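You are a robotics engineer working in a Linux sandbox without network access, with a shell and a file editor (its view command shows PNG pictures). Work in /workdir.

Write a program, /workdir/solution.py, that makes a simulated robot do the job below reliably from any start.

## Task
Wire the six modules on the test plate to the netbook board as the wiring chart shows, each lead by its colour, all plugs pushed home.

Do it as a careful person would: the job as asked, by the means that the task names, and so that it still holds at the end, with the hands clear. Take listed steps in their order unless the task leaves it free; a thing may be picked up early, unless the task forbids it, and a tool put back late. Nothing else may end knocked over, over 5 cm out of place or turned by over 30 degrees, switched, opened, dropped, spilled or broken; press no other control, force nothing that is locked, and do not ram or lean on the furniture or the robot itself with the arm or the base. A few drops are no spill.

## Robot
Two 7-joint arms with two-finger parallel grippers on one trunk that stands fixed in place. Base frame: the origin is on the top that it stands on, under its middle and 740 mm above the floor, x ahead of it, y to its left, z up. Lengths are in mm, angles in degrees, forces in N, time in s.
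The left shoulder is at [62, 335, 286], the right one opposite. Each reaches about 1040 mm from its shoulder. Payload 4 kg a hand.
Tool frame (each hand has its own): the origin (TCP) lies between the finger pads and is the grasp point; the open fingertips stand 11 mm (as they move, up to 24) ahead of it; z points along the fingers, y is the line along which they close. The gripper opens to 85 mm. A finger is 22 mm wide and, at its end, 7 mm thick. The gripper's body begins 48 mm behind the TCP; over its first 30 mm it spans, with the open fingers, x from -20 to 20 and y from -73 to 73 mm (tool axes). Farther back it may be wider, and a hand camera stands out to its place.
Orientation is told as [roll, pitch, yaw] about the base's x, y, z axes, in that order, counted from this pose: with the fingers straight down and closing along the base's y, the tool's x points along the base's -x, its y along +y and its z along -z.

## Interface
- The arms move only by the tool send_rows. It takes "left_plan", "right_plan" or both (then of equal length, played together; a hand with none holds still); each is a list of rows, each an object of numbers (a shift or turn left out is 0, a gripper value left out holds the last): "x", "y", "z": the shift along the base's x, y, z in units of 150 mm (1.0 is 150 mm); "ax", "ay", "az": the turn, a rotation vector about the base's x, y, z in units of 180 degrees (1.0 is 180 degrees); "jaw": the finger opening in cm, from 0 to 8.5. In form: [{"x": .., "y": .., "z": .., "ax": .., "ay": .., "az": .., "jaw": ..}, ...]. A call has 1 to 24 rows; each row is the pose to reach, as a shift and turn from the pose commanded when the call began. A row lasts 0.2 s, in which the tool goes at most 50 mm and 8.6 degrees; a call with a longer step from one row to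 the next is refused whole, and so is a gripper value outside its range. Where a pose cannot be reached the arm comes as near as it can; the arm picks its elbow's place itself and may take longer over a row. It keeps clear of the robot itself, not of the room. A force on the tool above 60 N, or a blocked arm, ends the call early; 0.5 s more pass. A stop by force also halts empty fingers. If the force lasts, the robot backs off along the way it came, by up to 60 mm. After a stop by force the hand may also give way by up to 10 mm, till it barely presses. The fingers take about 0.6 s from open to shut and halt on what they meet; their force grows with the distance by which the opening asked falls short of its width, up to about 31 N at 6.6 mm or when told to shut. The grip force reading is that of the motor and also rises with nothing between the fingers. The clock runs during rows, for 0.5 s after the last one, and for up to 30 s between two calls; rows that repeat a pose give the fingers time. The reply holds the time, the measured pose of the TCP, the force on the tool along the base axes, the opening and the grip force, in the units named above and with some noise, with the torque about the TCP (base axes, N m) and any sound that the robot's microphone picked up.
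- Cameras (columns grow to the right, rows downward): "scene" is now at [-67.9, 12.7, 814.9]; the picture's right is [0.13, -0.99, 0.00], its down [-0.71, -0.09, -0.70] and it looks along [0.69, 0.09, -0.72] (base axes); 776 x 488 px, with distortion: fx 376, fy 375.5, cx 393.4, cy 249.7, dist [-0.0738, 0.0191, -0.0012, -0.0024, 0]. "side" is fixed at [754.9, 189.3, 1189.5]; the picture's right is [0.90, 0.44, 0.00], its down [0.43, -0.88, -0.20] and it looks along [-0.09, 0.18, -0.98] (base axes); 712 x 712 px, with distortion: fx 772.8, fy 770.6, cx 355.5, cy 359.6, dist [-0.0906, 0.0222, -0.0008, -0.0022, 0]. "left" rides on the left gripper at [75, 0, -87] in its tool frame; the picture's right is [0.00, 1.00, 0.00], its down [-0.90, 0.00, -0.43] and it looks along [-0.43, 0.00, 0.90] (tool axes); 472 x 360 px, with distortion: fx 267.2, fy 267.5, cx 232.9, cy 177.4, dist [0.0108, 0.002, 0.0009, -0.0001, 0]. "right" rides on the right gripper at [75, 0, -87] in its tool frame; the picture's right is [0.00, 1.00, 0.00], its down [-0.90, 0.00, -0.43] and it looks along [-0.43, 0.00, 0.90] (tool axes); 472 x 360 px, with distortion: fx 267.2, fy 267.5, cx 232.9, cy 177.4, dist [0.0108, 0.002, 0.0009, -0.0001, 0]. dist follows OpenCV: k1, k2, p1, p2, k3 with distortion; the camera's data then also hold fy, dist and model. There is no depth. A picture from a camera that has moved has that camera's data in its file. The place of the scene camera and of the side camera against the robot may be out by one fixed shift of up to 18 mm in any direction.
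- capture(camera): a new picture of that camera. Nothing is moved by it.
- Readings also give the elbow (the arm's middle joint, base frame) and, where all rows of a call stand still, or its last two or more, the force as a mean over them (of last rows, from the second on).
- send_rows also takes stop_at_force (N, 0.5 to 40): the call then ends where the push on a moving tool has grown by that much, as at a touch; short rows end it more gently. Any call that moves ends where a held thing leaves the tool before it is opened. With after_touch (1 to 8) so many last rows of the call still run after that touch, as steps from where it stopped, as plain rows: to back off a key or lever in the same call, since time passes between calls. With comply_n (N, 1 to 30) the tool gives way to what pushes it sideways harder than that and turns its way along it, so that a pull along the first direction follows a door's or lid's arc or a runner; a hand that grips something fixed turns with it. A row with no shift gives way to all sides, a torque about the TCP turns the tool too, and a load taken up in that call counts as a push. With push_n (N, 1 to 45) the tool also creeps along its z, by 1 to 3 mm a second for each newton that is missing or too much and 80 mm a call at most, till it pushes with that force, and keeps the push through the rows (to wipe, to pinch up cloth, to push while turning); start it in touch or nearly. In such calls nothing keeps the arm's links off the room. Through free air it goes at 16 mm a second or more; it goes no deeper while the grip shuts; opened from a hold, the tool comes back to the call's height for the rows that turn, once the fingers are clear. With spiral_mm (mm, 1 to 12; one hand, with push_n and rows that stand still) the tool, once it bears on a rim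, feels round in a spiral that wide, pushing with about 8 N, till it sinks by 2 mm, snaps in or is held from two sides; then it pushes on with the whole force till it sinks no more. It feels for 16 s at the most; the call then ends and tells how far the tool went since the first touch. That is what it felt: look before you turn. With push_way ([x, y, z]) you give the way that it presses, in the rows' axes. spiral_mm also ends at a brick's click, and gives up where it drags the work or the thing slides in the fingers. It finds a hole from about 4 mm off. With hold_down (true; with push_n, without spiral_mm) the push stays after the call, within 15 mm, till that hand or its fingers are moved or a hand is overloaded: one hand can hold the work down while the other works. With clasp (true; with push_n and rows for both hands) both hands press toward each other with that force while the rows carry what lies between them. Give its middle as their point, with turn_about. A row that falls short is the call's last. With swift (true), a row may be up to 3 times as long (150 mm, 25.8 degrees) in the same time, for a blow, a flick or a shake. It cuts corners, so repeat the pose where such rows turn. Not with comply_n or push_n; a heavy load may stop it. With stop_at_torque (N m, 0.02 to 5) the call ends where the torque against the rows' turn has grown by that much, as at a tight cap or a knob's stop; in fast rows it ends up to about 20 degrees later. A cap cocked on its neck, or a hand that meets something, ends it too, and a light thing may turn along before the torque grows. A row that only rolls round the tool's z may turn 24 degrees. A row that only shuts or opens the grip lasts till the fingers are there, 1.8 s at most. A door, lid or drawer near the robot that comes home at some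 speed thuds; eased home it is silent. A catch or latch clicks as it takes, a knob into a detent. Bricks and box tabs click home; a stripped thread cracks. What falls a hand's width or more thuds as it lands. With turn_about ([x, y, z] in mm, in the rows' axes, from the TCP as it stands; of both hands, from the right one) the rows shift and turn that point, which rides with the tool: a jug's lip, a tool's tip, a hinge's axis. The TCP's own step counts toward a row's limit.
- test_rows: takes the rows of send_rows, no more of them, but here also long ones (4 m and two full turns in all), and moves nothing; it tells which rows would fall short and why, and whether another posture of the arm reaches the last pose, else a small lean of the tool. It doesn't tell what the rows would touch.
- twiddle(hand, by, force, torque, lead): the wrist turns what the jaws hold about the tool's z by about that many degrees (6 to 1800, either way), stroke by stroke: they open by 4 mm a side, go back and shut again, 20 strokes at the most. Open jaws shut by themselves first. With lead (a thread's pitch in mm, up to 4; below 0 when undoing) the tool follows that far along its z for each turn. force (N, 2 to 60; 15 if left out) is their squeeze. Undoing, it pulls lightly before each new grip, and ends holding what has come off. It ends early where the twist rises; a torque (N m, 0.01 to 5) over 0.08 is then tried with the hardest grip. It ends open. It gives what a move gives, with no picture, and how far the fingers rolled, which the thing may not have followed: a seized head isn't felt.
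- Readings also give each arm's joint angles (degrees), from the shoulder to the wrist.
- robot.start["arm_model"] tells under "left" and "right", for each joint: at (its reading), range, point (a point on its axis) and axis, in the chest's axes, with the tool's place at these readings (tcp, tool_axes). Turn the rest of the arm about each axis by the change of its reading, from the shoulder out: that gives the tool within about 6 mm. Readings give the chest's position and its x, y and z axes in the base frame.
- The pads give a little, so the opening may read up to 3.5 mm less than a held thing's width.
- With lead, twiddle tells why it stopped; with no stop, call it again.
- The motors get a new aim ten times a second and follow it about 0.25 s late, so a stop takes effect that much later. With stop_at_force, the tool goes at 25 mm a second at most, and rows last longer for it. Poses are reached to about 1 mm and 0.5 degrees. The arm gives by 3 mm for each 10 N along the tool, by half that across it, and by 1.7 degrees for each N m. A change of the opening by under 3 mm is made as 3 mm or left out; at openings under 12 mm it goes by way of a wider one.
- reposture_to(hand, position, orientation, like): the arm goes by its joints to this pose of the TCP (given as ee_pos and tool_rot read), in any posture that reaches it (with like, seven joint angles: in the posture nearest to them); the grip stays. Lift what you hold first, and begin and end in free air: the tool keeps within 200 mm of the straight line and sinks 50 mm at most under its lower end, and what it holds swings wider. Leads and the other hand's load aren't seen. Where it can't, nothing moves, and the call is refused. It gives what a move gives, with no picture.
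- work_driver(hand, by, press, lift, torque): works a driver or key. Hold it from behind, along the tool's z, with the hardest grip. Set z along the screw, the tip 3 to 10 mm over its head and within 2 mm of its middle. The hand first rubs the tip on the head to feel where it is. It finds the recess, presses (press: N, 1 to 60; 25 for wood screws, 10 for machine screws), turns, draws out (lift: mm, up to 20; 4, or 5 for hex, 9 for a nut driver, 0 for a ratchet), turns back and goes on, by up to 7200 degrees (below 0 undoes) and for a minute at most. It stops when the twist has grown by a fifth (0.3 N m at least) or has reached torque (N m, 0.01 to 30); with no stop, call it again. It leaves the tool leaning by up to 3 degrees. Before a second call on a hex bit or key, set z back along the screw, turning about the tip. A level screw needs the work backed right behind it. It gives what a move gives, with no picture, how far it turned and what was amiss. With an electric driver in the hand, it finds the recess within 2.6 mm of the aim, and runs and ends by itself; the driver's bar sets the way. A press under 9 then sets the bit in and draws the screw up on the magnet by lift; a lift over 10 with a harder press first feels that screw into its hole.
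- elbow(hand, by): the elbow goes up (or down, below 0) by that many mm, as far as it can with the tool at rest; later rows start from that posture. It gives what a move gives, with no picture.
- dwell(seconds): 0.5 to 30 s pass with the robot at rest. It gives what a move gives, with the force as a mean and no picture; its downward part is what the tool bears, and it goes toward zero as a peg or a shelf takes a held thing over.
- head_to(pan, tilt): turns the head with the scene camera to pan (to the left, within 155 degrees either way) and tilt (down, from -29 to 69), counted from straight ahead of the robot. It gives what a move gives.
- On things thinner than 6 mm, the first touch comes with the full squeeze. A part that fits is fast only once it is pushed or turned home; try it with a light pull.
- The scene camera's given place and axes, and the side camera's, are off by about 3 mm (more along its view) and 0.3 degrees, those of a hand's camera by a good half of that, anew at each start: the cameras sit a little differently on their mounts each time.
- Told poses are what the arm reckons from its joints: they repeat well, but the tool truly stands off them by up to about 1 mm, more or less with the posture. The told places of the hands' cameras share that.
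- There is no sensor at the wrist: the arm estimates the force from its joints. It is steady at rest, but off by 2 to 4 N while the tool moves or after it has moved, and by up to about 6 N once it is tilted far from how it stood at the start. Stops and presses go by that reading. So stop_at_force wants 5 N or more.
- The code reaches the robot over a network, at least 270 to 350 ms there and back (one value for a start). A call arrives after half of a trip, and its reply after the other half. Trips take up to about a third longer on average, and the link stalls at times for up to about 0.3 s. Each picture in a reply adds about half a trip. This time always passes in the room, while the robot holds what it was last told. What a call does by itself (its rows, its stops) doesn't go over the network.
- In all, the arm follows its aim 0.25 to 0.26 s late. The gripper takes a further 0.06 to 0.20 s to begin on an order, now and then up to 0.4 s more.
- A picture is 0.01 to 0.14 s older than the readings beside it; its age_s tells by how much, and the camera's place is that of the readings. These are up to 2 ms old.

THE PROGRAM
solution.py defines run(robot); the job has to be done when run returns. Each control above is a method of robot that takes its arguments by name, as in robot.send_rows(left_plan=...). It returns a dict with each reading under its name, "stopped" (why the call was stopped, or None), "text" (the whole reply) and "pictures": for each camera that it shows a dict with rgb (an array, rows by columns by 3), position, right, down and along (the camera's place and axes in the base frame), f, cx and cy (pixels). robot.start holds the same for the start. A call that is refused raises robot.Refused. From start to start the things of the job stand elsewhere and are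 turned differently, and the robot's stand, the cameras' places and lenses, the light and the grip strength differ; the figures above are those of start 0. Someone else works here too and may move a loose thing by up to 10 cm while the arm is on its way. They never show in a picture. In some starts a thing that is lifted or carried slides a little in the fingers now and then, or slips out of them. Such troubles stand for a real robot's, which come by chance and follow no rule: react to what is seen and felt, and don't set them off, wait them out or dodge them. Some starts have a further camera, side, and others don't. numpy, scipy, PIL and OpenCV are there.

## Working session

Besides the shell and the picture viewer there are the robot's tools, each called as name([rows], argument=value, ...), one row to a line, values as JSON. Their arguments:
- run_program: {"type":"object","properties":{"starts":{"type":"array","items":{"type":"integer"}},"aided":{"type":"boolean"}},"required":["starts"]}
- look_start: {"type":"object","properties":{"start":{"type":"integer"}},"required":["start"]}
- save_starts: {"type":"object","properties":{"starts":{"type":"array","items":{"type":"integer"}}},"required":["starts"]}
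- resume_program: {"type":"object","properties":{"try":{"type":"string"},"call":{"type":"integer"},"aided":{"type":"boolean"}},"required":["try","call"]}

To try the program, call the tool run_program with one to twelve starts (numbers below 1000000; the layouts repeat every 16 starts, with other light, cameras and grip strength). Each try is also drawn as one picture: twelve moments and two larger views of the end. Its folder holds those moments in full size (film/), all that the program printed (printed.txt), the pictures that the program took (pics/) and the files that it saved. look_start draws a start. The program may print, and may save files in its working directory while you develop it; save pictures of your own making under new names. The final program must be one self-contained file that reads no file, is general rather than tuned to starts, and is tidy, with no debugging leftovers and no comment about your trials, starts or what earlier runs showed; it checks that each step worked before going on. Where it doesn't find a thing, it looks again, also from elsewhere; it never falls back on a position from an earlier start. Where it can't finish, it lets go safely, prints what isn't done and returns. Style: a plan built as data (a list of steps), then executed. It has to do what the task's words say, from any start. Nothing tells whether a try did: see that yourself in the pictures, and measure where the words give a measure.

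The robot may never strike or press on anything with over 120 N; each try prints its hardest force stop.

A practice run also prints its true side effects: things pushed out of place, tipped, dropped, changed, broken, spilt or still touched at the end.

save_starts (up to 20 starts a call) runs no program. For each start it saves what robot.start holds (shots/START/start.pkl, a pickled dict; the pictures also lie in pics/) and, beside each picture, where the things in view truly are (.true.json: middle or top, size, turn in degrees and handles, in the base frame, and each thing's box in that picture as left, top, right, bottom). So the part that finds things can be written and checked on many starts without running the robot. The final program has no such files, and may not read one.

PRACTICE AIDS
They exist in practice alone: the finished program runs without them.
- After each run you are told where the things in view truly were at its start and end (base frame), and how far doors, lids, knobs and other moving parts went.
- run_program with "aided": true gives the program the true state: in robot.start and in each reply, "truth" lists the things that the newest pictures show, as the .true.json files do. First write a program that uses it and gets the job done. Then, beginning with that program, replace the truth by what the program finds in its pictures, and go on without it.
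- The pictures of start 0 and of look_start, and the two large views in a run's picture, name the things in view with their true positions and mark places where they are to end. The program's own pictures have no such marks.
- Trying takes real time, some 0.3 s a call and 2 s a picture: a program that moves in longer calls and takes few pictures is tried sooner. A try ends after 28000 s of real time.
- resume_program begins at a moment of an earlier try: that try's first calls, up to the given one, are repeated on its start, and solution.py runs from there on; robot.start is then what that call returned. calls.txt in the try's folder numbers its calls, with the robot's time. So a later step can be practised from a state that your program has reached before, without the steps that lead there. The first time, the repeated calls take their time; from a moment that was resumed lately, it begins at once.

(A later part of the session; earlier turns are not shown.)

run_program(starts=[1], aided=true)

```text
start 1: the program crashed; ended at 39 s after 16 calls; force stops 0; side effects: none; picture: runs/012_start1/film.png
truly, at the start (base frame, mm): white lead middle [830.0, 602.0, 2.0]; white plug middle [899.0, 490.0, 5.0], turned 32.0 degrees; white plug middle [760.0, 714.0, 5.0], turned 32.0 degrees; green lead middle [368.0, 246.0, 2.0]; green plug middle [470.0, 159.0, 6.0], turned 50.0 degrees; green plug middle [265.0, 332.0, 6.0], turned 50.0 degrees; blue lead middle [774.0, 559.0, 2.0]; blue plug middle [868.0, 467.0, 5.0], turned 46.0 degrees; blue plug middle [680.0, 650.0, 5.0], turned 46.0 degrees; yellow lead middle [489.0, 249.0, 2.0]; yellow plug middle [578.0, 152.0, 6.0], turned 43.0 degrees; yellow plug middle [399.0, 346.0, 6.0],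 turned 43.0 degrees; orange lead middle [406.0, 256.0, 2.0]; orange plug middle [505.0, 169.0, 5.0], turned 49.0 degrees; orange plug middle [306.0, 342.0, 5.0], turned 49.0 degrees; red lead middle [730.0, 660.0, 2.0]
truly, at the end (base frame, mm): white lead middle [830.0, 602.0, 2.0]; white plug middle [899.0, 490.0, 5.0], turned 32.0 degrees; white plug middle [760.0, 714.0, 5.0], turned 32.0 degrees; green lead middle [368.0, 246.0, 2.0]; green plug middle [470.0, 159.0, 6.0], turned 50.0 degrees; green plug middle [265.0, 332.0, 6.0], turned 50.0 degrees; blue lead middle [774.0, 559.0, 2.0]; blue plug middle [868.0, 467.0, 5.0], turned 46.0 degrees; blue plug middle [680.0, 650.0, 5.0], turned 46.0 degrees; yellow lead middle [489.0, 249.0, 2.0]; yellow plug middle [578.0, 152.0, 6.0], turned 43.0 degrees; yellow plug middle [399.0, 346.0, 6.0], turned 43.0 degrees; orange lead middle [406.0, 256.0, 2.0]; orange plug middle [505.0, 169.0, 5.0], turned 49.0 degrees; orange plug middle [306.0, 342.0, 5.0], turned 49.0 degrees; red lead middle [730.0, 660.0, 2.0]
  53.7 200. ] h126 l-33 e[-0.4 -0.3  0. ] f[ 1.  0. -0.] g85.2 q567[31 17 -3] ez660/682 
      swivel 23.4 ey 393.0 [-55.1, 28.0, -50.0, 114.7, 30.8, 16.9, -3.3]
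t=21.1 [-22.5  53.7 199.8] h126 l-33 e[-0.1 -0.3 -0.2] f[ 1.  0. -0.] g85.2 q567[31 17 -3] ez659/682 
      swivel 23.5 ey 392.0 [-55.1, 28.1, -50.0, 114.7, 30.8, 17.0, -3.4]
t=24.0 [-22.5  53.7 199.8] h126 l-33 e[-0.1 -0.3 -0.2] f[1. 0. 0.] g85.2 q567[31 17 -3] ez659/682 
      swivel 23.5 ey 392.0 [-55.1, 28.1, -50.0, 114.7, 30.8, 17.0, -3.4]
t=29.0 [-22.5  53.7 199.8] h126 l-33 e[-0.1 -0.3 -0.2] f[ 1.  0. -0.] g85.2 q567[31 17 -3] ez659/682 
      swivel 23.5 ey 392.0 [-55.1, 28.1, -50.0, 114.7, 30.8, 17.0, -3.4]
31.5 ['clock: 31.5', 'left hand out of reach, approached as far as the arm can: row 1', 'chest position: [-0.1, -0.1, 285.9]', 'chest axes: [[1.0, 0.0, 0.0], [0.0, 1.0, 0.0], [0.0, 0.0, 1.0]]', 'head pan, tilt: [26.6, 54.6]']
      swivel 13.8 ey 353.0 [-43.4, 23.0, -32.5, 115.1, -5.2, 14.9, 30.2]
t=34.5 [-22.3  53.8 199.5] h126 l-33 e[ 0.1 -0.2 -0.5] f[ 1.  0. -0.] g85.2 q567[-5 15 30] ez674/682 
      swivel 13.8 ey 353.0 [-43.4, 23.1, -32.5, 115.1, -5.1, 14.9, 30.1]
t=36.3 [-16.1  63.5 199.8] h117 l-36 e[ 0.7  0.5 -0.2] f[ 1.  1. -0.] g85.2 q567[-5 16 44] ez656/678 
      swivel 22.7 ey 407.0 [-59.1, 29.0, -46.8, 114.3, -4.8, 15.8, 43.9]
t=38.5 [-12.5  67.7 204.8] h107 l-39 e[0. 0. 0.] f[ 1.  1. -1.] g85.2 q567[-4 21 57] ez634/672 stopped in row 5 (left hand): the arm was blocked (upper arm on something outside); the commanded pose is now the measured one the left upper arm leant on something, up to 61 N hardest press of base, trunk or arm so far: 61 N stops so far: 1 stopped in row 5 (left hand): the arm was blocked (upper arm on something outside); the commanded pose is now the measured one
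Traceback (most recent call last):
  File "solution.py", line 928, in run
    arm.go(part(k),speed=50,rest=0)
    ~~~~~~^^^^^^^^^^^^^^^^^^^^^^^^^
  File "solution.py", line 893, in go
    try: _go(self,*a,**k)
         ~~~^^^^^^^^^^^^^
  File "solution.py", line 557, in go
    raise Trouble(self.reply["stopped"] or "the arm fell short")
<run_path>.Trouble: stopped in row 5 (left hand): the arm was blocked (upper arm on something outside); the commanded pose is now the measured one
```

```bash
cd /workdir; cut -c1-200 runs/012_start1/printed.txt | sed 's/ e\[.*g85.2//' | head -36
```

```text
t=3.5 [ 11.6 306.2 320.1] h315 l0 q567[  -4   82 -138] ez676/677 
t=6.9 [-29.8  20.6 320.6] h270 l-10 q567[   8   99 -132] ez614/612 
t=11.4 [-55.2   0.9 199.8] h180 l-15 q567[ 26  53 -66] ez654/657 
      swivel 10.4 ey 235.0 [-8.8, 29.3, -18.4, 92.2, 26.0, 53.1, -66.2]
t=14.4 [-55.2   0.9 199.8] h180 l-15 q567[ 26  53 -66] ez654/657 
      swivel 10.4 ey 235.0 [-8.8, 29.3, -18.4, 92.2, 26.0, 53.1, -66.3]
t=15.6 [-47.6  13.8 200.4] h166 l-20 q567[ 30  44 -56] ez665/669 
      swivel 10.4 ey 260.0 [-13.1, 25.9, -20.6, 99.7, 29.9, 43.5, -55.6]
t=17.5 [-38.5  26.4 200.3] h153 l-24 q567[ 32  32 -42] ez674/678 
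      swivel 10.8 ey 289.0 [-20.5, 23.2, -23.9, 106.9, 32.0, 32.1, -42.3]
t=18.7 [-30.3  40.6 199.7] h140 l-29 q567[ 32  22 -25] ez674/683 
      swivel 14.5 ey 331.0 [-35.4, 23.1, -34.1, 112.2, 32.5, 22.4, -25.3]
t=19.9 [-22.8  53.7 200. ] h126 l-33 q567[31 17 -3] ez660/682 
      swivel 23.4 ey 393.0 [-55.1, 28.0, -50.0, 114.7, 30.8, 16.9, -3.3]
t=21.1 [-22.5  53.7 199.8] h126 l-33 q567[31 17 -3] ez659/682 
      swivel 23.5 ey 392.0 [-55.1, 28.1, -50.0, 114.7, 30.8, 17.0, -3.4]
t=24.0 [-22.5  53.7 199.8] h126 l-33 q567[31 17 -3] ez659/682 
      swivel 23.5 ey 392.0 [-55.1, 28.1, -50.0, 114.7, 30.8, 17.0, -3.4]
t=29.0 [-22.5  53.7 199.8] h126 l-33 q567[31 17 -3] ez659/682 
      swivel 23.5 ey 392.0 [-55.1, 28.1, -50.0, 114.7, 30.8, 17.0, -3.4]
31.5 ['clock: 31.5', 'left hand out of reach, approached as far as the arm can: row 1', 'chest position: [-0.1, -0.1, 285.9]', 'chest axes: [[1.0, 0.0, 0.0], [0.0, 1.0, 0.0], [0.0, 0.0, 1.0]]', 'head 
      swivel 13.8 ey 353.0 [-43.4, 23.0, -32.5, 115.1, -5.2, 14.9, 30.2]
t=34.5 [-22.3  53.8 199.5] h126 l-33 q567[-5 15 30] ez674/682 
      swivel 13.8 ey 353.0 [-43.4, 23.1, -32.5, 115.1, -5.1, 14.9, 30.1]
t=36.3 [-16.1  63.5 199.8] h117 l-36 q567[-5 16 44] ez656/678 
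      swivel 22.7 ey 407.0 [-59.1, 29.0, -46.8, 114.3, -4.8, 15.8, 43.9]
t=38.5 [-12.5  67.7 204.8] h107 l-39 q567[-4 21 57] ez634/672 stopped in row 5 (left hand): the arm was blocked (upper arm on something outside); the commanded pose is
Traceback (most recent call last):
  File "solution.py", line 928, in run
    arm.go(part(k),speed=50,rest=0)
    ~~~~~~^^^^^^^^^^^^^^^^^^^^^^^^^
  File "solution.py", line 893, in go
```

```bash
cd /workdir && ls && wc -l src/*.py
```

```text
base0.py
build.sh
dbg.py
dev.py
e1.py
e2.py
exp0.py
k1.py
kin0.py
lib.py
m1.py
m2.py
m3.py
pics
runs
sh.py
shots
solution.py
src
start0
t1.py
t2.py
tools.py
v
  106 src/a_base.py
  314 src/b_see.py
  259 src/c_arm.py
  207 src/d_job.py
  886 total
```

```bash
cd /workdir && cat src/a_base.py src/c_arm.py
```

```text
"""Wire the six modules of the test plate to the netbook board, as the wiring chart shows.

The left arm does the work. It finds the plate, reads the chart, and then, lead by lead, picks
one plug up with the fingers slanted along it, lays the other end on a free part of the bench,
pushes the first plug home, and does the same with the second.

Lengths are in mm and angles in degrees. Unless said otherwise, places are in the plate's frame:
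the origin is on the bench under the plate's middle, x runs from CAMERA to FAN, y toward the chart.
"""
from collections import namedtuple
from itertools import permutations, product

import cv2
import numpy as np
from scipy.optimize import least_squares
from scipy.spatial.transform import Rotation

# ---------------------------------------------------------------- the parts

Socket = namedtuple("Socket", "x y kind")
MODULES = {
    "CAMERA": Socket(-100, 72, "flat"), "FAN": Socket(100, 72, "barrel"),
    "SPEAKER": Socket(-100, 0, "jack"), "DRIVE": Socket(100, 0, "flat"),
    "TOUCHPAD": Socket(-100, -72, "flat"), "CHARGER": Socket(100, -72, "barrel"),
}
BOARD = {
    "A": Socket(-32, 58, "barrel"), "B": Socket(32, 58, "barrel"),
    "C": Socket(-32, 0, "flat"), "D": Socket(32, 0, "flat"),
    "E": Socket(-32, -58, "jack"), "F": Socket(32, -58, "flat"),
}
SOCKETS = {**MODULES, **BOARD}
SOCKET_TOP = 30.4
PLATE_HALF = (170, 115)
BENCH = (-385, 415, -205, 500)      # the free top round the plate: left, right, front, back

Shape = namedtuple("Shape", "wide thick tip bevel")
SHAPES = {"flat": Shape(17, 9, 9, 0.8), "barrel": Shape(11, 11, 10, 2.0), "jack": Shape(11, 11, 14, 2.0)}
BODY, RELIEF, CABLE = 26, 10, 195   # lengths of a plug's body, of its strain relief and of a cable
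SEATED = 42.0                       # height of the body's middle when a plug is home

HUES = {"red": 0, "orange": 23, "yellow": 47, "green": 137, "blue": 222}
COLOURS = list(HUES) + ["white"]

CHART_SIZE, CHART_LEAN = (420, 300), 60
CHART_SCALE, CHART_MIDDLE = 1.1, 130    # the chart draws the sockets to this scale, this far up

UP = np.array([0.0, 0.0, 1.0])
TOOL_DOWN = np.diag([-1.0, 1.0, -1.0])
CAMERA_PLACE = np.array([75.0, 0.0, -87.0])
CAMERA_AXIS = np.array([-0.431, 0.0, 0.902])


class Trouble(Exception):
    """A step did not work out."""


# ---------------------------------------------------------------- geometry

def turn(axis, degrees):
    c, s = np.cos(np.radians(degrees)), np.sin(np.radians(degrees))
    if axis == "x":
        return np.array([[1, 0, 0], [0, c, -s], [0, s, c]])
    if axis == "y":
        return np.array([[c, 0, s], [0, 1, 0], [-s, 0, c]])
    return np.array([[c, -s, 0], [s, c, 0], [0, 0, 1]])


def way(heading):
    return turn("z", heading)[:, 0]


def bearing(vector):
    return np.degrees(np.arctan2(vector[1], vector[0]))


def wrap(degrees):
    return (degrees + 180) % 360 - 180


def norm(vector):
    return np.linalg.norm(vector, axis=-1)


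def mouth(name):
    return np.array([SOCKETS[name].x, SOCKETS[name].y, SOCKET_TOP])


class Frame:
    """A frame that stands in the robot's base frame."""

    def __init__(self, origin=(0, 0, 0), axes=np.eye(3)):
        self.origin, self.axes = np.array(origin, float), np.array(axes)

    def inside(self, place, axes):
        return (np.asarray(place, float) - self.origin) @ self.axes, self.axes.T @ axes

    def moved(self, shift, axes):
        return Frame(self.origin + self.axes @ shift, self.axes @ axes)


class Plug(namedtuple("Plug", "middle heading pitch roll")):
    """A loose plug: its body's middle, where its tip points, how far that dips, and its roll."""

    @property
    def axes(self):
        return turn("z", self.heading) @ turn("y", self.pitch) @ turn("x", self.roll)


# ---------------------------------------------------------------- the arm

class Pose(namedtuple("Pose", "place heading lean")):
    """A pose of the tool. Its camera is on the side opposite the heading; lean tips the fingers to the heading."""

    @property
    def axes(self):
        return turn("z", self.heading) @ turn("y", -self.lean) @ TOOL_DOWN

    @classmethod
    def putting(cls, point, place, heading, lean):
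        """The pose that has a point of the tool at a place."""
        return cls(place - cls(None, heading, lean).axes @ point, heading, lean)

    @classmethod
    def viewing(cls, target, distance, heading, lean, rise=0):
        """The pose whose camera sees the target so many degrees above the picture's middle."""
        return cls.putting(CAMERA_PLACE + distance * turn("y", rise) @ CAMERA_AXIS, target, heading, lean)

    def at(self, point):
        return self.place + point @ self.axes.T

    def shifted(self, shift):
        return self._replace(place=self.place + shift)


def between(poses, step, turn_step):
    """The poses along a path after its first, no farther apart than the steps."""
    for a, b in zip(poses, poses[1:]):
        swing = np.hypot(b.heading - a.heading, b.lean - a.lean)
        count = int(np.ceil(max(norm(b.place - a.place) / step, swing / turn_step, 1e-6)))
        for share in np.arange(1, count + 1) / count:
            yield Pose(*(x + (y - x) * share for x, y in zip(a, b)))


class Arm:
    """The left arm, commanded and read in the plate's frame."""

    def __init__(self, robot):
        self.robot, self.mount, self.jaw = robot, np.zeros(6), 85
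        model = robot.start["arm_model"]["left"]
        joints = np.array(model["point"]) + robot.start["chest position"]
        self.base_shoulder = joints[1]
        self.links = norm(joints[3] - joints[1]), norm(joints[5] - joints[3])
        self.wrist = norm(np.subtract(model["tcp"], model["point"][5]))
        self.reply = robot.start
        self.aim = self.told()
        self.use_frame(Frame())

    def told(self):
        angles = Rotation.from_euler("xyz", self.reply["left_tool_rot"], degrees=True)
        return np.array(self.reply["left_ee_pos"], float), angles.as_matrix() @ TOOL_DOWN

    def use_frame(self, frame):
        self.frame = frame
        self.shoulder = frame.inside(self.base_shoulder, np.eye(3))[0]
        self.pose = self.as_pose(*self.aim)

    def as_pose(self, place, axes):
        place, axes = self.frame.inside(place, axes)
        heading = bearing(axes[:, 1]) - 90
        lean = np.degrees(np.arctan2(axes[:, 2] @ way(heading), -axes[2, 2]))
        return self.unwound(Pose(place, heading, lean))

    def unwound(self, pose):
        """The pose with its heading counted as the last joint must turn: never past camera-to-shoulder."""
        stop = bearing(pose.place - self.shoulder)
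        return pose._replace(heading=stop + (pose.heading - stop) % 360)

    def posture(self, pose):
        """The wrist and the raised elbow for a pose, and the margin in mm by which it is in reach."""
        upper, fore = self.links
        fingers = pose.axes[:, 2]
        wrist = pose.place - self.wrist * fingers
        span = norm(wrist - self.shoulder)
        out = (wrist - self.shoulder) / span
        along = np.clip((upper ** 2 - fore ** 2 + span ** 2) / (2 * span), -upper, upper)
        up = UP - out * out[2]
        elbow = self.shoulder + along * out + np.sqrt(upper ** 2 - along ** 2) * up / norm(up)
        bend = np.degrees(np.arccos(np.clip((wrist - elbow) @ fingers / norm(wrist - elbow), -1, 1)))
        twist = pose.heading - bearing(pose.place - self.shoulder)
        margin = min(upper + fore - 12 - span, span - 262, 4 * (113 - bend), 4 * (min(twist, 360 - twist) - 12))
        return wrist, elbow, margin

    @property
    def actual(self):
        return self.as_pose(*self.told())

    @property
    def force(self):
        return np.array(self.reply["left_wrist_force"]) @ self.frame.axes

    @property
    def gap(self):
        return self.reply["left_finger_gap"]

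    def heard(self, sound):
        return any(line.startswith("heard") and sound in line for line in self.reply["text"].splitlines())

    def in_base(self, pose):
        moved = self.frame.moved(pose.place, pose.axes)
        return moved.origin, moved.axes

    def rows(self, poses):
        rows = []
        for place, axes in map(self.in_base, poses):
            swing = Rotation.from_matrix(axes @ self.aim[1].T).as_rotvec(degrees=True)
            values = [*(place - self.aim[0]) / 150, *swing / 180, self.jaw / 10]
            rows.append(dict(zip(("x", "y", "z", "ax", "ay", "az", "jaw"), map(float, values))))
        return rows

    def can_follow(self, poses):
        """Whether the robot itself finds a path in reach."""
        for coarseness in (1, 1.5, 2.5, 4):
            path = list(between([self.pose, *poses], 80 * coarseness, 25 * coarseness))
            if len(path) <= 24:
                return "short" not in self.robot.test_rows(left_plan=self.rows(path))["text"]
        return False

    def go(self, *poses, speed=200, jaw=None, rest=1, slack=10):
        """Moves through the poses at so many mm a second, and waits so many rows at the last."""
        self.jaw = self.jaw if jaw is None else jaw
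        path = list(between([self.pose, *(poses or [self.pose])], speed / 5, min(speed / 22, 8)))
        path += path[-1:] * rest
        for part in np.array_split(np.arange(len(path)), -(-len(path) // 24)):
            self.reply = self.robot.send_rows(left_plan=self.rows([path[index] for index in part]))
            self.pose = path[part[-1]]
            self.aim = self.in_base(self.pose)
            place, axes = self.told()
            askew = np.degrees(Rotation.from_matrix(axes @ self.aim[1].T).magnitude())
            fell_short = "out of reach" in self.reply["text"]
            if self.reply["stopped"] or fell_short or norm(place - self.aim[0]) > slack or askew > 5:
                self.aim = self.told()
                self.pose = self.actual
                raise Trouble(self.reply["stopped"] or "the arm fell short")

    def settle(self, pose, point):
        """Goes to a pose close by and trims it till a point of the tool is in its place."""
        self.go(pose, speed=60, rest=2)
        for _ in range(3):
            error = pose.at(point) - self.placed(point)
            if norm(error) < 0.35:
                break
            self.go(self.pose.shifted(error), speed=60, rest=2)

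    def placed(self, point):
        """Where a point of the tool is, by the readings."""
        place, axes = self.frame.inside(*self.told())
        return place + axes @ point

    def look(self):
        return View(self.robot.capture(camera="left")["pictures"]["left"], self.frame, self.mount)


def finger_end(jaw):
    """How far the fingertips stand ahead of the TCP; they swing back as they open."""
    return np.sqrt(57 ** 2 - (jaw / 2 - 6) ** 2) - 33


def hand_boxes(jaw):
    """The hand as rounded boxes in the tool's frame, mirrored in y: x, y and z ranges and a radius."""
    side, end = jaw / 2, finger_end(jaw)
    return np.array([
        (-11, 11, side, side + 7, end - 38, end, 0),                    # pad
        (-7, 7, side + 7, side + 14, end - 38, end - 4, 0),             # finger
        (-10, 10, side + 4, side + 26, -40, end - 42, 4),               # finger joint
        (-14, 14, 0, 56 + side / 4, -88, -50, 6),                       # knuckles
        (-12, 12, 0, 14, -150, -118, 26),                               # gripper body
        (0, 0, 0, 0, -320, -190, 48),                                   # wrist
        (30, 62, 0, 35, -172, -138, 12),                                # wrist housing
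        (35, 68, 0, 4, -122, -108, 3),                                  # camera stalk
        (75, 87, 0, 1, -106, -94, 13),                                  # camera
    ], float)


def clearance(pose, jaw, balls):
    """The least distance between the hand and some balls (rows of x, y, z and radius)."""
    local = (balls[:, :3] - pose.place) @ pose.axes
    near = (abs(local[:, :2]) < 150).all(1) & (local[:, 2] < 80)
    if not near.any():
        return 50.0
    local, boxes = local[near], hand_boxes(jaw)[:, None]
    local[:, 1] = abs(local[:, 1])
    beyond = np.maximum(boxes[..., 0:6:2] - local, local - boxes[..., 1:6:2])
    distance = norm(np.maximum(beyond, 0)) + np.minimum(beyond.max(-1), 0) - boxes[..., 6] - balls[near, 3]
    return min(distance.min(), 50.0)


# ---------------------------------------------------------------- the room

def balls_at(points, radius):
    points = np.reshape(points, (-1, 3))
    return np.column_stack([points, np.full(len(points), radius)])


def arch(a, b):
    """The rough course of a cable between two seated plugs."""
    a, b = (mouth(name) * [1, 1, 0] + UP * (SEATED + BODY / 2 + RELIEF) for name in (a, b))
    angle = np.linspace(0, np.pi, 21)[:, None]
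    rise = (CABLE - norm(b - a)) * 0.7
    return a + (b - a) * (1 - np.cos(angle)) / 2 + UP * rise * np.sin(angle) ** 0.8


class Room:
    """What the hand has to keep clear of."""

    def __init__(self):
        self.chart, self.wiring, self.seated = None, {}, set()
        self.lying = {}
        fixed = [balls_at(level_grid(mouth(name), 7, 7, SOCKET_TOP - 4), 4) for name in SOCKETS]
        for module in MODULES.values():
            top = 41 if module.x > 0 else 28
            fixed.append(balls_at(level_grid((1.35 * module.x, module.y), 18, 9, top - 5), 5))
        plate = level_grid((0, 0), np.subtract(PLATE_HALF, 3), 4, 5)
        fixed += [balls_at(edge, 3.5) for edge in (plate[0], plate[-1], plate[:, 0], plate[:, -1])]
        fixed.append(balls_at(level_grid((BENCH[0] - 150, 0), (144, 140), 12, 32), 8))
        self.fixed = np.vstack(fixed)

    def chart_gap(self, points):
        """How far points are from the chart and its stand."""
        if self.chart is None:
            return np.full(len(points), np.inf)
        x, y, z = ((points - [*self.chart[:2], 0]) @ turn("z", self.chart[2])).T
        lean = np.radians(CHART_LEAN)
        beyond = np.array([abs(x) - CHART_SIZE[0] / 2, z * np.cos(lean) - y * np.sin(lean),
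                           z - CHART_SIZE[1] * np.sin(lean), y - CHART_SIZE[1] * np.cos(lean) - 30]).T
        return norm(np.maximum(beyond, 0)) + np.minimum(beyond.max(1), 0)

    def hard(self, but=None):
        plugs = [balls_at([mouth(name) + UP * height], radius) for name in self.seated - {but}
                 for height, radius in ((8, 8), (17, 8), (26, 4), (33, 3))]
        return np.vstack([self.fixed, *plugs])

    def cables(self):
        arches = [balls_at(arch(*pair), 2) for pair in self.wiring.values() if self.seated >= set(pair)]
        return np.vstack([np.zeros((0, 4)), *arches])

    def loose(self, but=None):
        return np.vstack([np.zeros((0, 4))] + [balls for colour, balls in self.lying.items() if colour != but])

    def free(self, points):
        """Which points are over the bare bench."""
        x, y = points[..., 0], points[..., 1]
        on_bench = (x > BENCH[0]) & (x < BENCH[1] - 6) & (y > BENCH[2]) & (y < BENCH[3])
        off_plate = (abs(x) > PLATE_HALF[0]) | (abs(y) > PLATE_HALF[1])
        return on_bench & off_plate & (self.chart_gap(points.reshape(-1, 3)).reshape(x.shape) > 3)

    def room_for(self, arm, pose, jaw):
        """The arm's margin to the chart and the walls."""
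        wrist, elbow, _ = arm.posture(pose)
        boxes = hand_boxes(jaw)
        corners = np.array([(*corner, box[6]) for box in boxes for side in (1, -1)
                            for corner in product(box[0:2], [side * box[3]], box[4:6])])
        limbs = np.vstack([np.linspace(pose.at(-190 * UP), wrist, 4), np.linspace(wrist, elbow, 6)])
        balls = np.vstack([np.column_stack([pose.at(corners[:, :3]), corners[:, 3]]), balls_at(limbs, 50)])
        gaps = np.min([self.chart_gap(balls[:, :3]), BENCH[1] + 12 - balls[:, 0], BENCH[3] + 12 - balls[:, 1]], 0)
        return (gaps - balls[:, 3]).min()
```

```bash
cd /workdir && cat src/d_job.py dev.py e1.py e2.py build.sh
```

```text
# ---------------------------------------------------------------- the work

Grip = namedtuple("Grip", "pose jaw slant middle width")    # middle: the plug's, in the tool's frame
FINGER_LOW = 1.2                                            # how far the fingers stay off the bench


def plug_axis(slant):
    """A held plug's axis in the tool's frame; it slants from the fingers toward the camera."""
    return turn("y", slant) @ UP


def grip_for(plug, kind, slant, skew, jaw):
    """The grip that has the fingers' lower corners beside a plug, turned off its line by skew."""
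    across = SHAPES[kind].thick if abs(plug.roll) > 45 else SHAPES[kind].wide
    square = Pose(None, plug.heading + 180, slant + plug.pitch - 90)
    corner = plug.middle + (9.5 - 22 * np.sin(np.radians(slant))) * plug.axes[:, 0]
    corner[2] = max(FINGER_LOW, corner[2] - 6)
    square = Pose.putting([-11, 0, 24], corner, *square[1:])
    middle = (plug.middle - square.place) @ square.axes
    return Grip(Pose.putting(middle, plug.middle, square.heading + skew, square.lean), jaw, slant, middle, across)


class Job:
    def __init__(self, robot):
        self.robot, self.arm, self.room = robot, Arm(robot), Room()

    def kind(self, colour):
        return SOCKETS[self.room.wiring[colour][0]].kind

    # -- moving

    def passable(self, poses, jaw, spare=8):
        """Whether a path is in reach and no nearer to anything than the spare, or than its ends are."""
        balls = np.vstack([self.room.hard(), self.room.cables()])

        def margins(pose):
            return np.array([self.arm.posture(pose)[2] + spare, self.room.room_for(self.arm, pose, jaw),
                             clearance(pose, jaw, balls)])

        least = np.minimum(np.minimum(margins(poses[0]), margins(poses[-1])) - 1, spare)
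        return all((margins(pose) >= least).all() for pose in between(poses, 20, 10))

    def route(self, target, jaw, floor):
        """A clear path to a pose, crossing no lower than floor."""
        start, target = self.arm.pose, self.arm.unwound(target)

        def raised(pose, height):
            return pose.shifted(UP * max(height - pose.place[2], 0))

        paths = [[target]] if norm(target.place - start.place) < 120 or floor < min(start.place[2], target.place[2]) else []
        for height in (floor, floor + 60):
            first, last = raised(start, height), raised(target, height)
            paths.append([first, last, target])
            for hub in ((first.place + last.place) / 2, (-60, 0, height), (-180, 0, height)):
                hub = np.array(hub, float)
                paths.append([first, first._replace(place=hub), last._replace(place=hub), last, target])
                upright = [pose._replace(place=hub, lean=-15) for pose in (first, last)]
                paths.append([first, first._replace(place=hub), *upright, last._replace(place=hub), last, target])
        for path in paths:
            if self.passable([start, *path], jaw) and self.arm.can_follow(path):
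                return path
        raise Trouble("no clear way")

    def travel(self, target, jaw=None, floor=170, speed=200):
        self.arm.go(*self.route(target, self.arm.jaw if jaw is None else jaw, floor), jaw=jaw, speed=speed)

    def view_from(self, pose):
        self.travel(pose, jaw=85)
        return self.arm.look()

    # -- finding things

    def find_plate(self):
        arm = self.arm
        scene = View(self.robot.start["pictures"]["scene"], arm.frame, on_hand=False)
        place, heading = find_board(scene, (550, 0), (550, 900))
        arm.use_frame(Frame(place, turn("z", heading)))
        arm.go(arm.pose.shifted(UP * max(320 - arm.pose.place[2], 0)))
        arm.go(arm.unwound(Pose(np.array([-30, 20, 320]), 270, -10)))
        place, heading = find_board(arm.look(), (0, 0), 250)
        arm.use_frame(arm.frame.moved(place, turn("z", heading)))

    def read_chart(self):
        view = self.view_from(Pose(np.array([-60, 85, 275]), 270, -60))
        self.room.chart, self.room.wiring = read_chart(view)

    def calibrate(self):
        middle = UP * SOCKET_TOP
        views = [self.view_from(Pose.viewing(middle + [x, 0, 0], 235, heading, lean, 12))
                 for x, heading, lean in ((-50, 270, -15), (50, 270, 5), (0, 270, 30), (0, 180, -15), (0, 90, -45), (-50, 90, -10))]
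        frame, self.arm.mount = register(views, self.arm.frame)
        self.arm.use_frame(frame)

    def note_leads(self, view, middle, half):
        """Notes where leads lie on the bare bench."""
        grid = level_grid(middle, half, 1, 3)
        rgb, seen = view.sample(grid), view.shows(grid) & self.room.free(grid)
        for colour in COLOURS:
            there = ((colour_share(rgb, colour) > 0.6) & seen).astype(np.uint8)
            _, labels, stats, _ = cv2.connectedComponentsWithStats(there)
            there &= (stats[:, cv2.CC_STAT_AREA] > 120)[labels]
            depth = cv2.distanceTransform(there, cv2.DIST_L2, 3)
            ridge = (depth > 0) & (depth >= cv2.dilate(depth, np.ones((3, 3))))
            radius = np.where(depth[ridge] > 4.5, depth[ridge] - 0.7, 1.8)
            balls = np.column_stack([grid[ridge][:, :2], np.minimum(radius, 4), radius])[::2]
            old = self.room.lying.get(colour, np.zeros((0, 4)))
            unseen = ~(view.shows(old[:, :3]) & (abs(old[:, :2] - middle[:2]) < half).all(1))
            self.room.lying[colour] = np.vstack([old[unseen], balls])

    def survey(self, side, colour):
        """Looks over the bench on one side of the plate; gives the plugs of a colour that lie there."""
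        middle = np.array([285 * side, 45, 0])
        view = self.view_from(Pose.viewing(middle, 350, 180, -20 if side > 0 else -10, 15))
        self.note_leads(view, middle, (135, 250))
        return spot_plugs([view], colour, self.kind(colour), middle, (135, 250), [5], self.room.free)

    def look_near(self, place, colour):
        view = self.view_from(Pose.viewing(place, 290, bearing(place - self.arm.shoulder) + 180, -25, 10))
        self.note_leads(view, place, 130)
        return spot_plugs([view], colour, self.kind(colour), place, 130, [5], lambda grid: 1)

    def measure(self, plug, colour, grip):
        """A plug's pose from two close views, or None if it is not there."""
        kind = self.kind(colour)
        middle = Pose.viewing(plug.middle, 200, grip.pose.heading, grip.pose.lean, -2)
        views = [self.view_from(middle.shifted(side * way(plug.heading + 90))) for side in (35, -35)]
        self.note_leads(views[1], plug.middle, 60)
        found = spot_plugs(views, colour, kind, plug.middle, 50, (4, 8, 13, 19, 26), lambda grid: 1)
        if not found:
            return None
        guess = min(found, key=lambda other: norm(other.middle - plug.middle))
        fits = [fit_plug(views, colour, kind, guess._replace(roll=roll)) for roll in ((0, 90) if kind == "flat" else (0,))]
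        plug, misfit = min(fits, key=lambda fit: fit[1])
        print("   fit", colour, plug.middle.round(1), np.round(plug[1:], 1), round(misfit, 3))
        rest = (SHAPES[kind].wide if abs(plug.roll) > 45 else SHAPES[kind].thick) / 2
        if abs(plug.middle[2] - rest) < 1.2 and abs(plug.pitch) < 4:
            plug = plug._replace(middle=plug.middle * [1, 1, 0] + UP * rest, pitch=0)
        return plug

    # -- picking a plug up

    def grips(self, plug, colour, slant):
        """The grips that suit a plug, each with its cost, the best first."""
        kind, options = self.kind(colour), []
        hard, cables, loose = self.room.hard(), self.room.cables(), self.room.loose(but=colour)
        for skew, play in product((0, 8, -8, 15, -15, 22, -22, 30, -30), (14, 8)):
            grip = grip_for(plug, kind, slant, skew, 0)
            grip = grip._replace(pose=self.arm.unwound(grip.pose), jaw=grip.width + play + abs(skew) / 2.5)
            reach = min(self.arm.posture(grip.pose.shifted(UP * height))[2] for height in (0, 60))
            gap = min(clearance(grip.pose, grip.jaw, hard), self.room.room_for(self.arm, grip.pose, grip.jaw) - 8)
            if reach < 5 or gap < 1:
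                continue
            crowding = sum(max(1 - clearance(grip.pose, jaw, loose), 0) for jaw in (grip.jaw, grip.width))
            cost = (abs(skew) / 8 + (play < 10) + 2 * crowding + max(20 - reach, 0) / 10 + max(5 - gap, 0) / 2
                    + max(-clearance(grip.pose, grip.jaw, cables), 0) / 8)
            options.append((cost, grip))
        return sorted(options, key=lambda option: option[0])

    def pick(self, plugs, colour, slant):
        options = [(cost, grip, plug) for plug in plugs for cost, grip in self.grips(plug, colour, slant)]
        if not options:
            raise Trouble("no plug can be gripped")
        _, grip, plug = min(options, key=lambda option: option[0])
        plug = self.measure(plug, colour, grip)
        options = self.grips(plug, colour, slant) if plug else []
        if not options:
            raise Trouble("the plug cannot be gripped")
        cost, grip = options[0]
        print("   grip", round(cost, 1), "skew", round(wrap(grip.pose.heading - plug.heading - 180)), "jaw", grip.jaw)
        self.travel(grip.pose.shifted(UP * 30), jaw=grip.jaw, floor=0, speed=120)
        self.arm.go(grip.pose.shifted(UP * 4), speed=70)
        self.arm.settle(grip.pose, grip.middle)
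        self.arm.go(jaw=0, rest=4)
        if abs(self.arm.gap - grip.width) > 2:
            raise Trouble("the plug is not in the fingers")
        return grip, plug

    # -- putting a plug in

    def holding(self, grip, colour, tip, heading):
        """The pose that has the held plug upright with its tip at a place."""
        point = grip.middle + plug_axis(grip.slant) * (BODY / 2 + SHAPES[self.kind(colour)].tip)
        return self.arm.unwound(Pose.putting(point, tip, heading, grip.slant)), point

    def insert(self, grip, colour, name, heading):
        arm = self.arm
        depth = SOCKET_TOP - SEATED + BODY / 2 + SHAPES[self.kind(colour)].tip
        pose, tip = self.holding(grip, colour, mouth(name) + UP * 3, heading)
        arm.settle(pose, tip)
        self.note("hover")
        start, idle = arm.pose, arm.force
        for push in np.arange(7, 40, 2.5):
            arm.go(start.shifted(-UP * push), speed=25, rest=1, slack=30)
            sunk, load = SOCKET_TOP - arm.placed(tip)[2], arm.force - idle
            print("   push", push, "sunk", round(sunk, 1), "of", round(depth, 1), load.round(1), (arm.placed(tip) - mouth(name))[:2].round(1), arm.heard("snap"))
            if arm.heard("snap") or load[2] > 30 or (load[2] > 11 and sunk < 2.5):
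                break
        home = arm.heard("snap")
        arm.go(arm.actual, speed=40, slack=30)
        return home

    def let_go(self, grip):
        arm = self.arm
        arm.go(jaw=grip.width + 14, rest=3)
        arm.go(arm.pose.shifted(-60 * arm.pose.axes[:, 2]), speed=70)


# ---------------- dev hooks
import pickle
_go=Arm.go
def go(self,*a,**k):
    try: _go(self,*a,**k)
    finally:
        r=self.reply;p=self.actual;el=self.frame.inside(r['left_elbow'],np.eye(3))[0]
        ex=[l for l in r['text'].split('\n') if not l.startswith(('left_','right_','clock','chest','head ','left joints','right joints'))]
        print(f"t={r['clock']} {p.place.round(1)} h{p.heading:.0f} l{p.lean:.0f} e{(p.place-self.pose.place).round(1)} f{self.force.round(0)} g{self.gap} q567{np.round(r['left_joint angles'][4:]).astype(int)} ez{el[2]:.0f}/{self.posture(p)[1][2]:.0f}",r['stopped'] or '',*ex)
Arm.go=go
def note(self,tag,col=None,cams=('left',)):
    for cam in cams:
        try: d=self.robot.capture(camera=cam)
        except self.robot.Refused: continue
        print('  NOTE',tag,cam,d.get('taken'))
        for t in d.get('truth',[]) if col else []:
            if t['name']==col+' plug':
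                print('   TRUTH',self.arm.frame.inside(t['centre'],np.eye(3))[0].round(1),'yaw',t['yaw']-45,'tilt',t['tilt'],t['foot_top_z'])
Job.note=note
def setup(robot):
    J=Job(robot);J.find_plate();J.read_chart();print(J.room.chart,J.room.wiring);J.calibrate()
    print('FRAME',J.arm.frame.origin.round(2),Rotation.from_matrix(J.arm.frame.axes).as_euler('xyz',degrees=True).round(2),J.arm.mount.round(2))
    return J
def lead(J,col,side,s1,az1,th1,trail,layaz,s2,az2,th2):
    arm=J.arm;print('=====',col)
    plugs=J.survey(side,col);print([(p.middle.round(),round(p.heading)) for p in plugs])
    g,p=J.pick(plugs,col,th1);J.note('picked',col,('left','side'))
    arm.go(arm.pose.shifted(UP*60-way(p.heading)*20),speed=100)
    arm.go(arm.pose.shifted(UP*200-way(p.heading)*90),speed=150)
    S=mouth(s1);d=way(trail)
    pose=lambda r,z,az:J.holding(g,col,S*[1,1,0]+d*r+UP*z,az)[0]
    J.travel(pose(100,200,layaz),floor=290);J.note('hang',col,('left','side'))
    arm.go(pose(100,115,layaz),speed=80,rest=3);J.note('low',col,('side',))
    arm.go(pose(60,85,layaz),speed=60);J.note('lay',col,('side',))
    arm.go(pose(0,55,az1),speed=60);J.note('over',col,('side',))
    ok=J.insert(g,col,s1,az1)
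    if not ok: J.note('fail',col,('left','side'));raise Trouble('no snap')
    J.let_go(g);J.room.seated.add(s1);J.note('in',col,('side',))
    plugs=J.look_near(S*[1,1,0]+d*150,col);print([(p.middle.round(),round(p.heading),p.roll) for p in plugs])
    plugs=[p for p in plugs if J.room.free(p.middle[None])[0]]
    g,p=J.pick(plugs,col,th2);J.note('picked',col,('left','side'))
    arm.go(arm.pose.shifted(UP*50-way(p.heading)*15),speed=80)
    end=J.holding(g,col,mouth(s2)+UP*60,az2)[0]
    mid=Pose((arm.pose.place+end.place)/2*[1,1,0]+UP*140,arm.pose.heading,-10)
    arm.go(mid,speed=120);J.note('mid',col,('side',))
    arm.go(mid._replace(heading=end.heading),speed=150);J.note('turned',col,('side',))
    arm.go(end,speed=100);J.note('end',col,('side',))
    ok=J.insert(g,col,s2,az2)
    if not ok: J.note('fail',col,('left','side'));raise Trouble('no snap')
    J.let_go(g);J.room.seated.add(s2)
    J.view_from(Pose.viewing(UP*60,300,180,10,10));J.note('done',col,('side',))
def run(robot):
    J=setup(robot)
    lead(J,'orange',-1,'DRIVE',270,32,255,262,'F',270,40)
    lead(J,'blue',1,'C',270,32,270,270,'TOUCHPAD',270,40)
    lead(J,'white',1,'CAMERA',270,30,160,160,'D',270,42)
def run(robot):
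    J=Job(robot);arm=J.arm;J.find_plate();log=[]
    def sw():
        r=arm.reply;el=arm.frame.inside(r['left_elbow'],np.eye(3))[0];w,e,_=arm.posture(arm.actual)
        o=(w-arm.shoulder)/norm(w-arm.shoulder);a=e-arm.shoulder;b=el-arm.shoulder;a=a-o*(a@o);b=b-o*(b@o)
        s=np.degrees(np.arctan2(np.cross(b,a)@o,a@b))
        log.append((r['clock'],r['left_joint angles'],arm.aim));print('      swivel',round(s,1),'ey',el[1].round(),r['left_joint angles']);return s,el[1]
    a=Pose(np.array([-56,0,200.]),180,-15);b=Pose(np.array([0,90,200.]),90,-45)
    def part(k): return Pose(*(x+(y-x)*k for x,y in zip(a,b)))
    arm.go(a);sw();arm.go(rest=10);sw()
    for k in (.15,.3,.45,.6):
        arm.go(part(k),rest=0);sw()
    arm.go(rest=1);sw();arm.go(rest=10);sw();arm.go(rest=20);sw()
    r=robot.elbow(hand='left',by=100);arm.reply=r;print(r['clock'],[l for l in r['text'].split('\n') if not l.startswith(('left_','right_'))]);sw()
    arm.go(rest=10);sw()
    for k in np.arange(.7,1.01,.1):
        arm.go(part(k),speed=50,rest=0)
        if sw()[1]>410: arm.reply=robot.elbow(hand='left',by=100);sw()
    arm.go(rest=20);sw()
    arm.reply=robot.elbow(hand='left',by=100);sw()
    arm.go(a);sw();arm.go(rest=20);sw()
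    arm.go(part(.55),speed=60);sw()
    pickle.dump(log,open('log.pkl','wb'))
#!/bin/bash
# build.sh [extra run file]: lib.py = all parts; solution.py = parts + extra
cd /workdir; cat src/[a-e]_*.py > lib.py; cat lib.py $1 > solution.py
```

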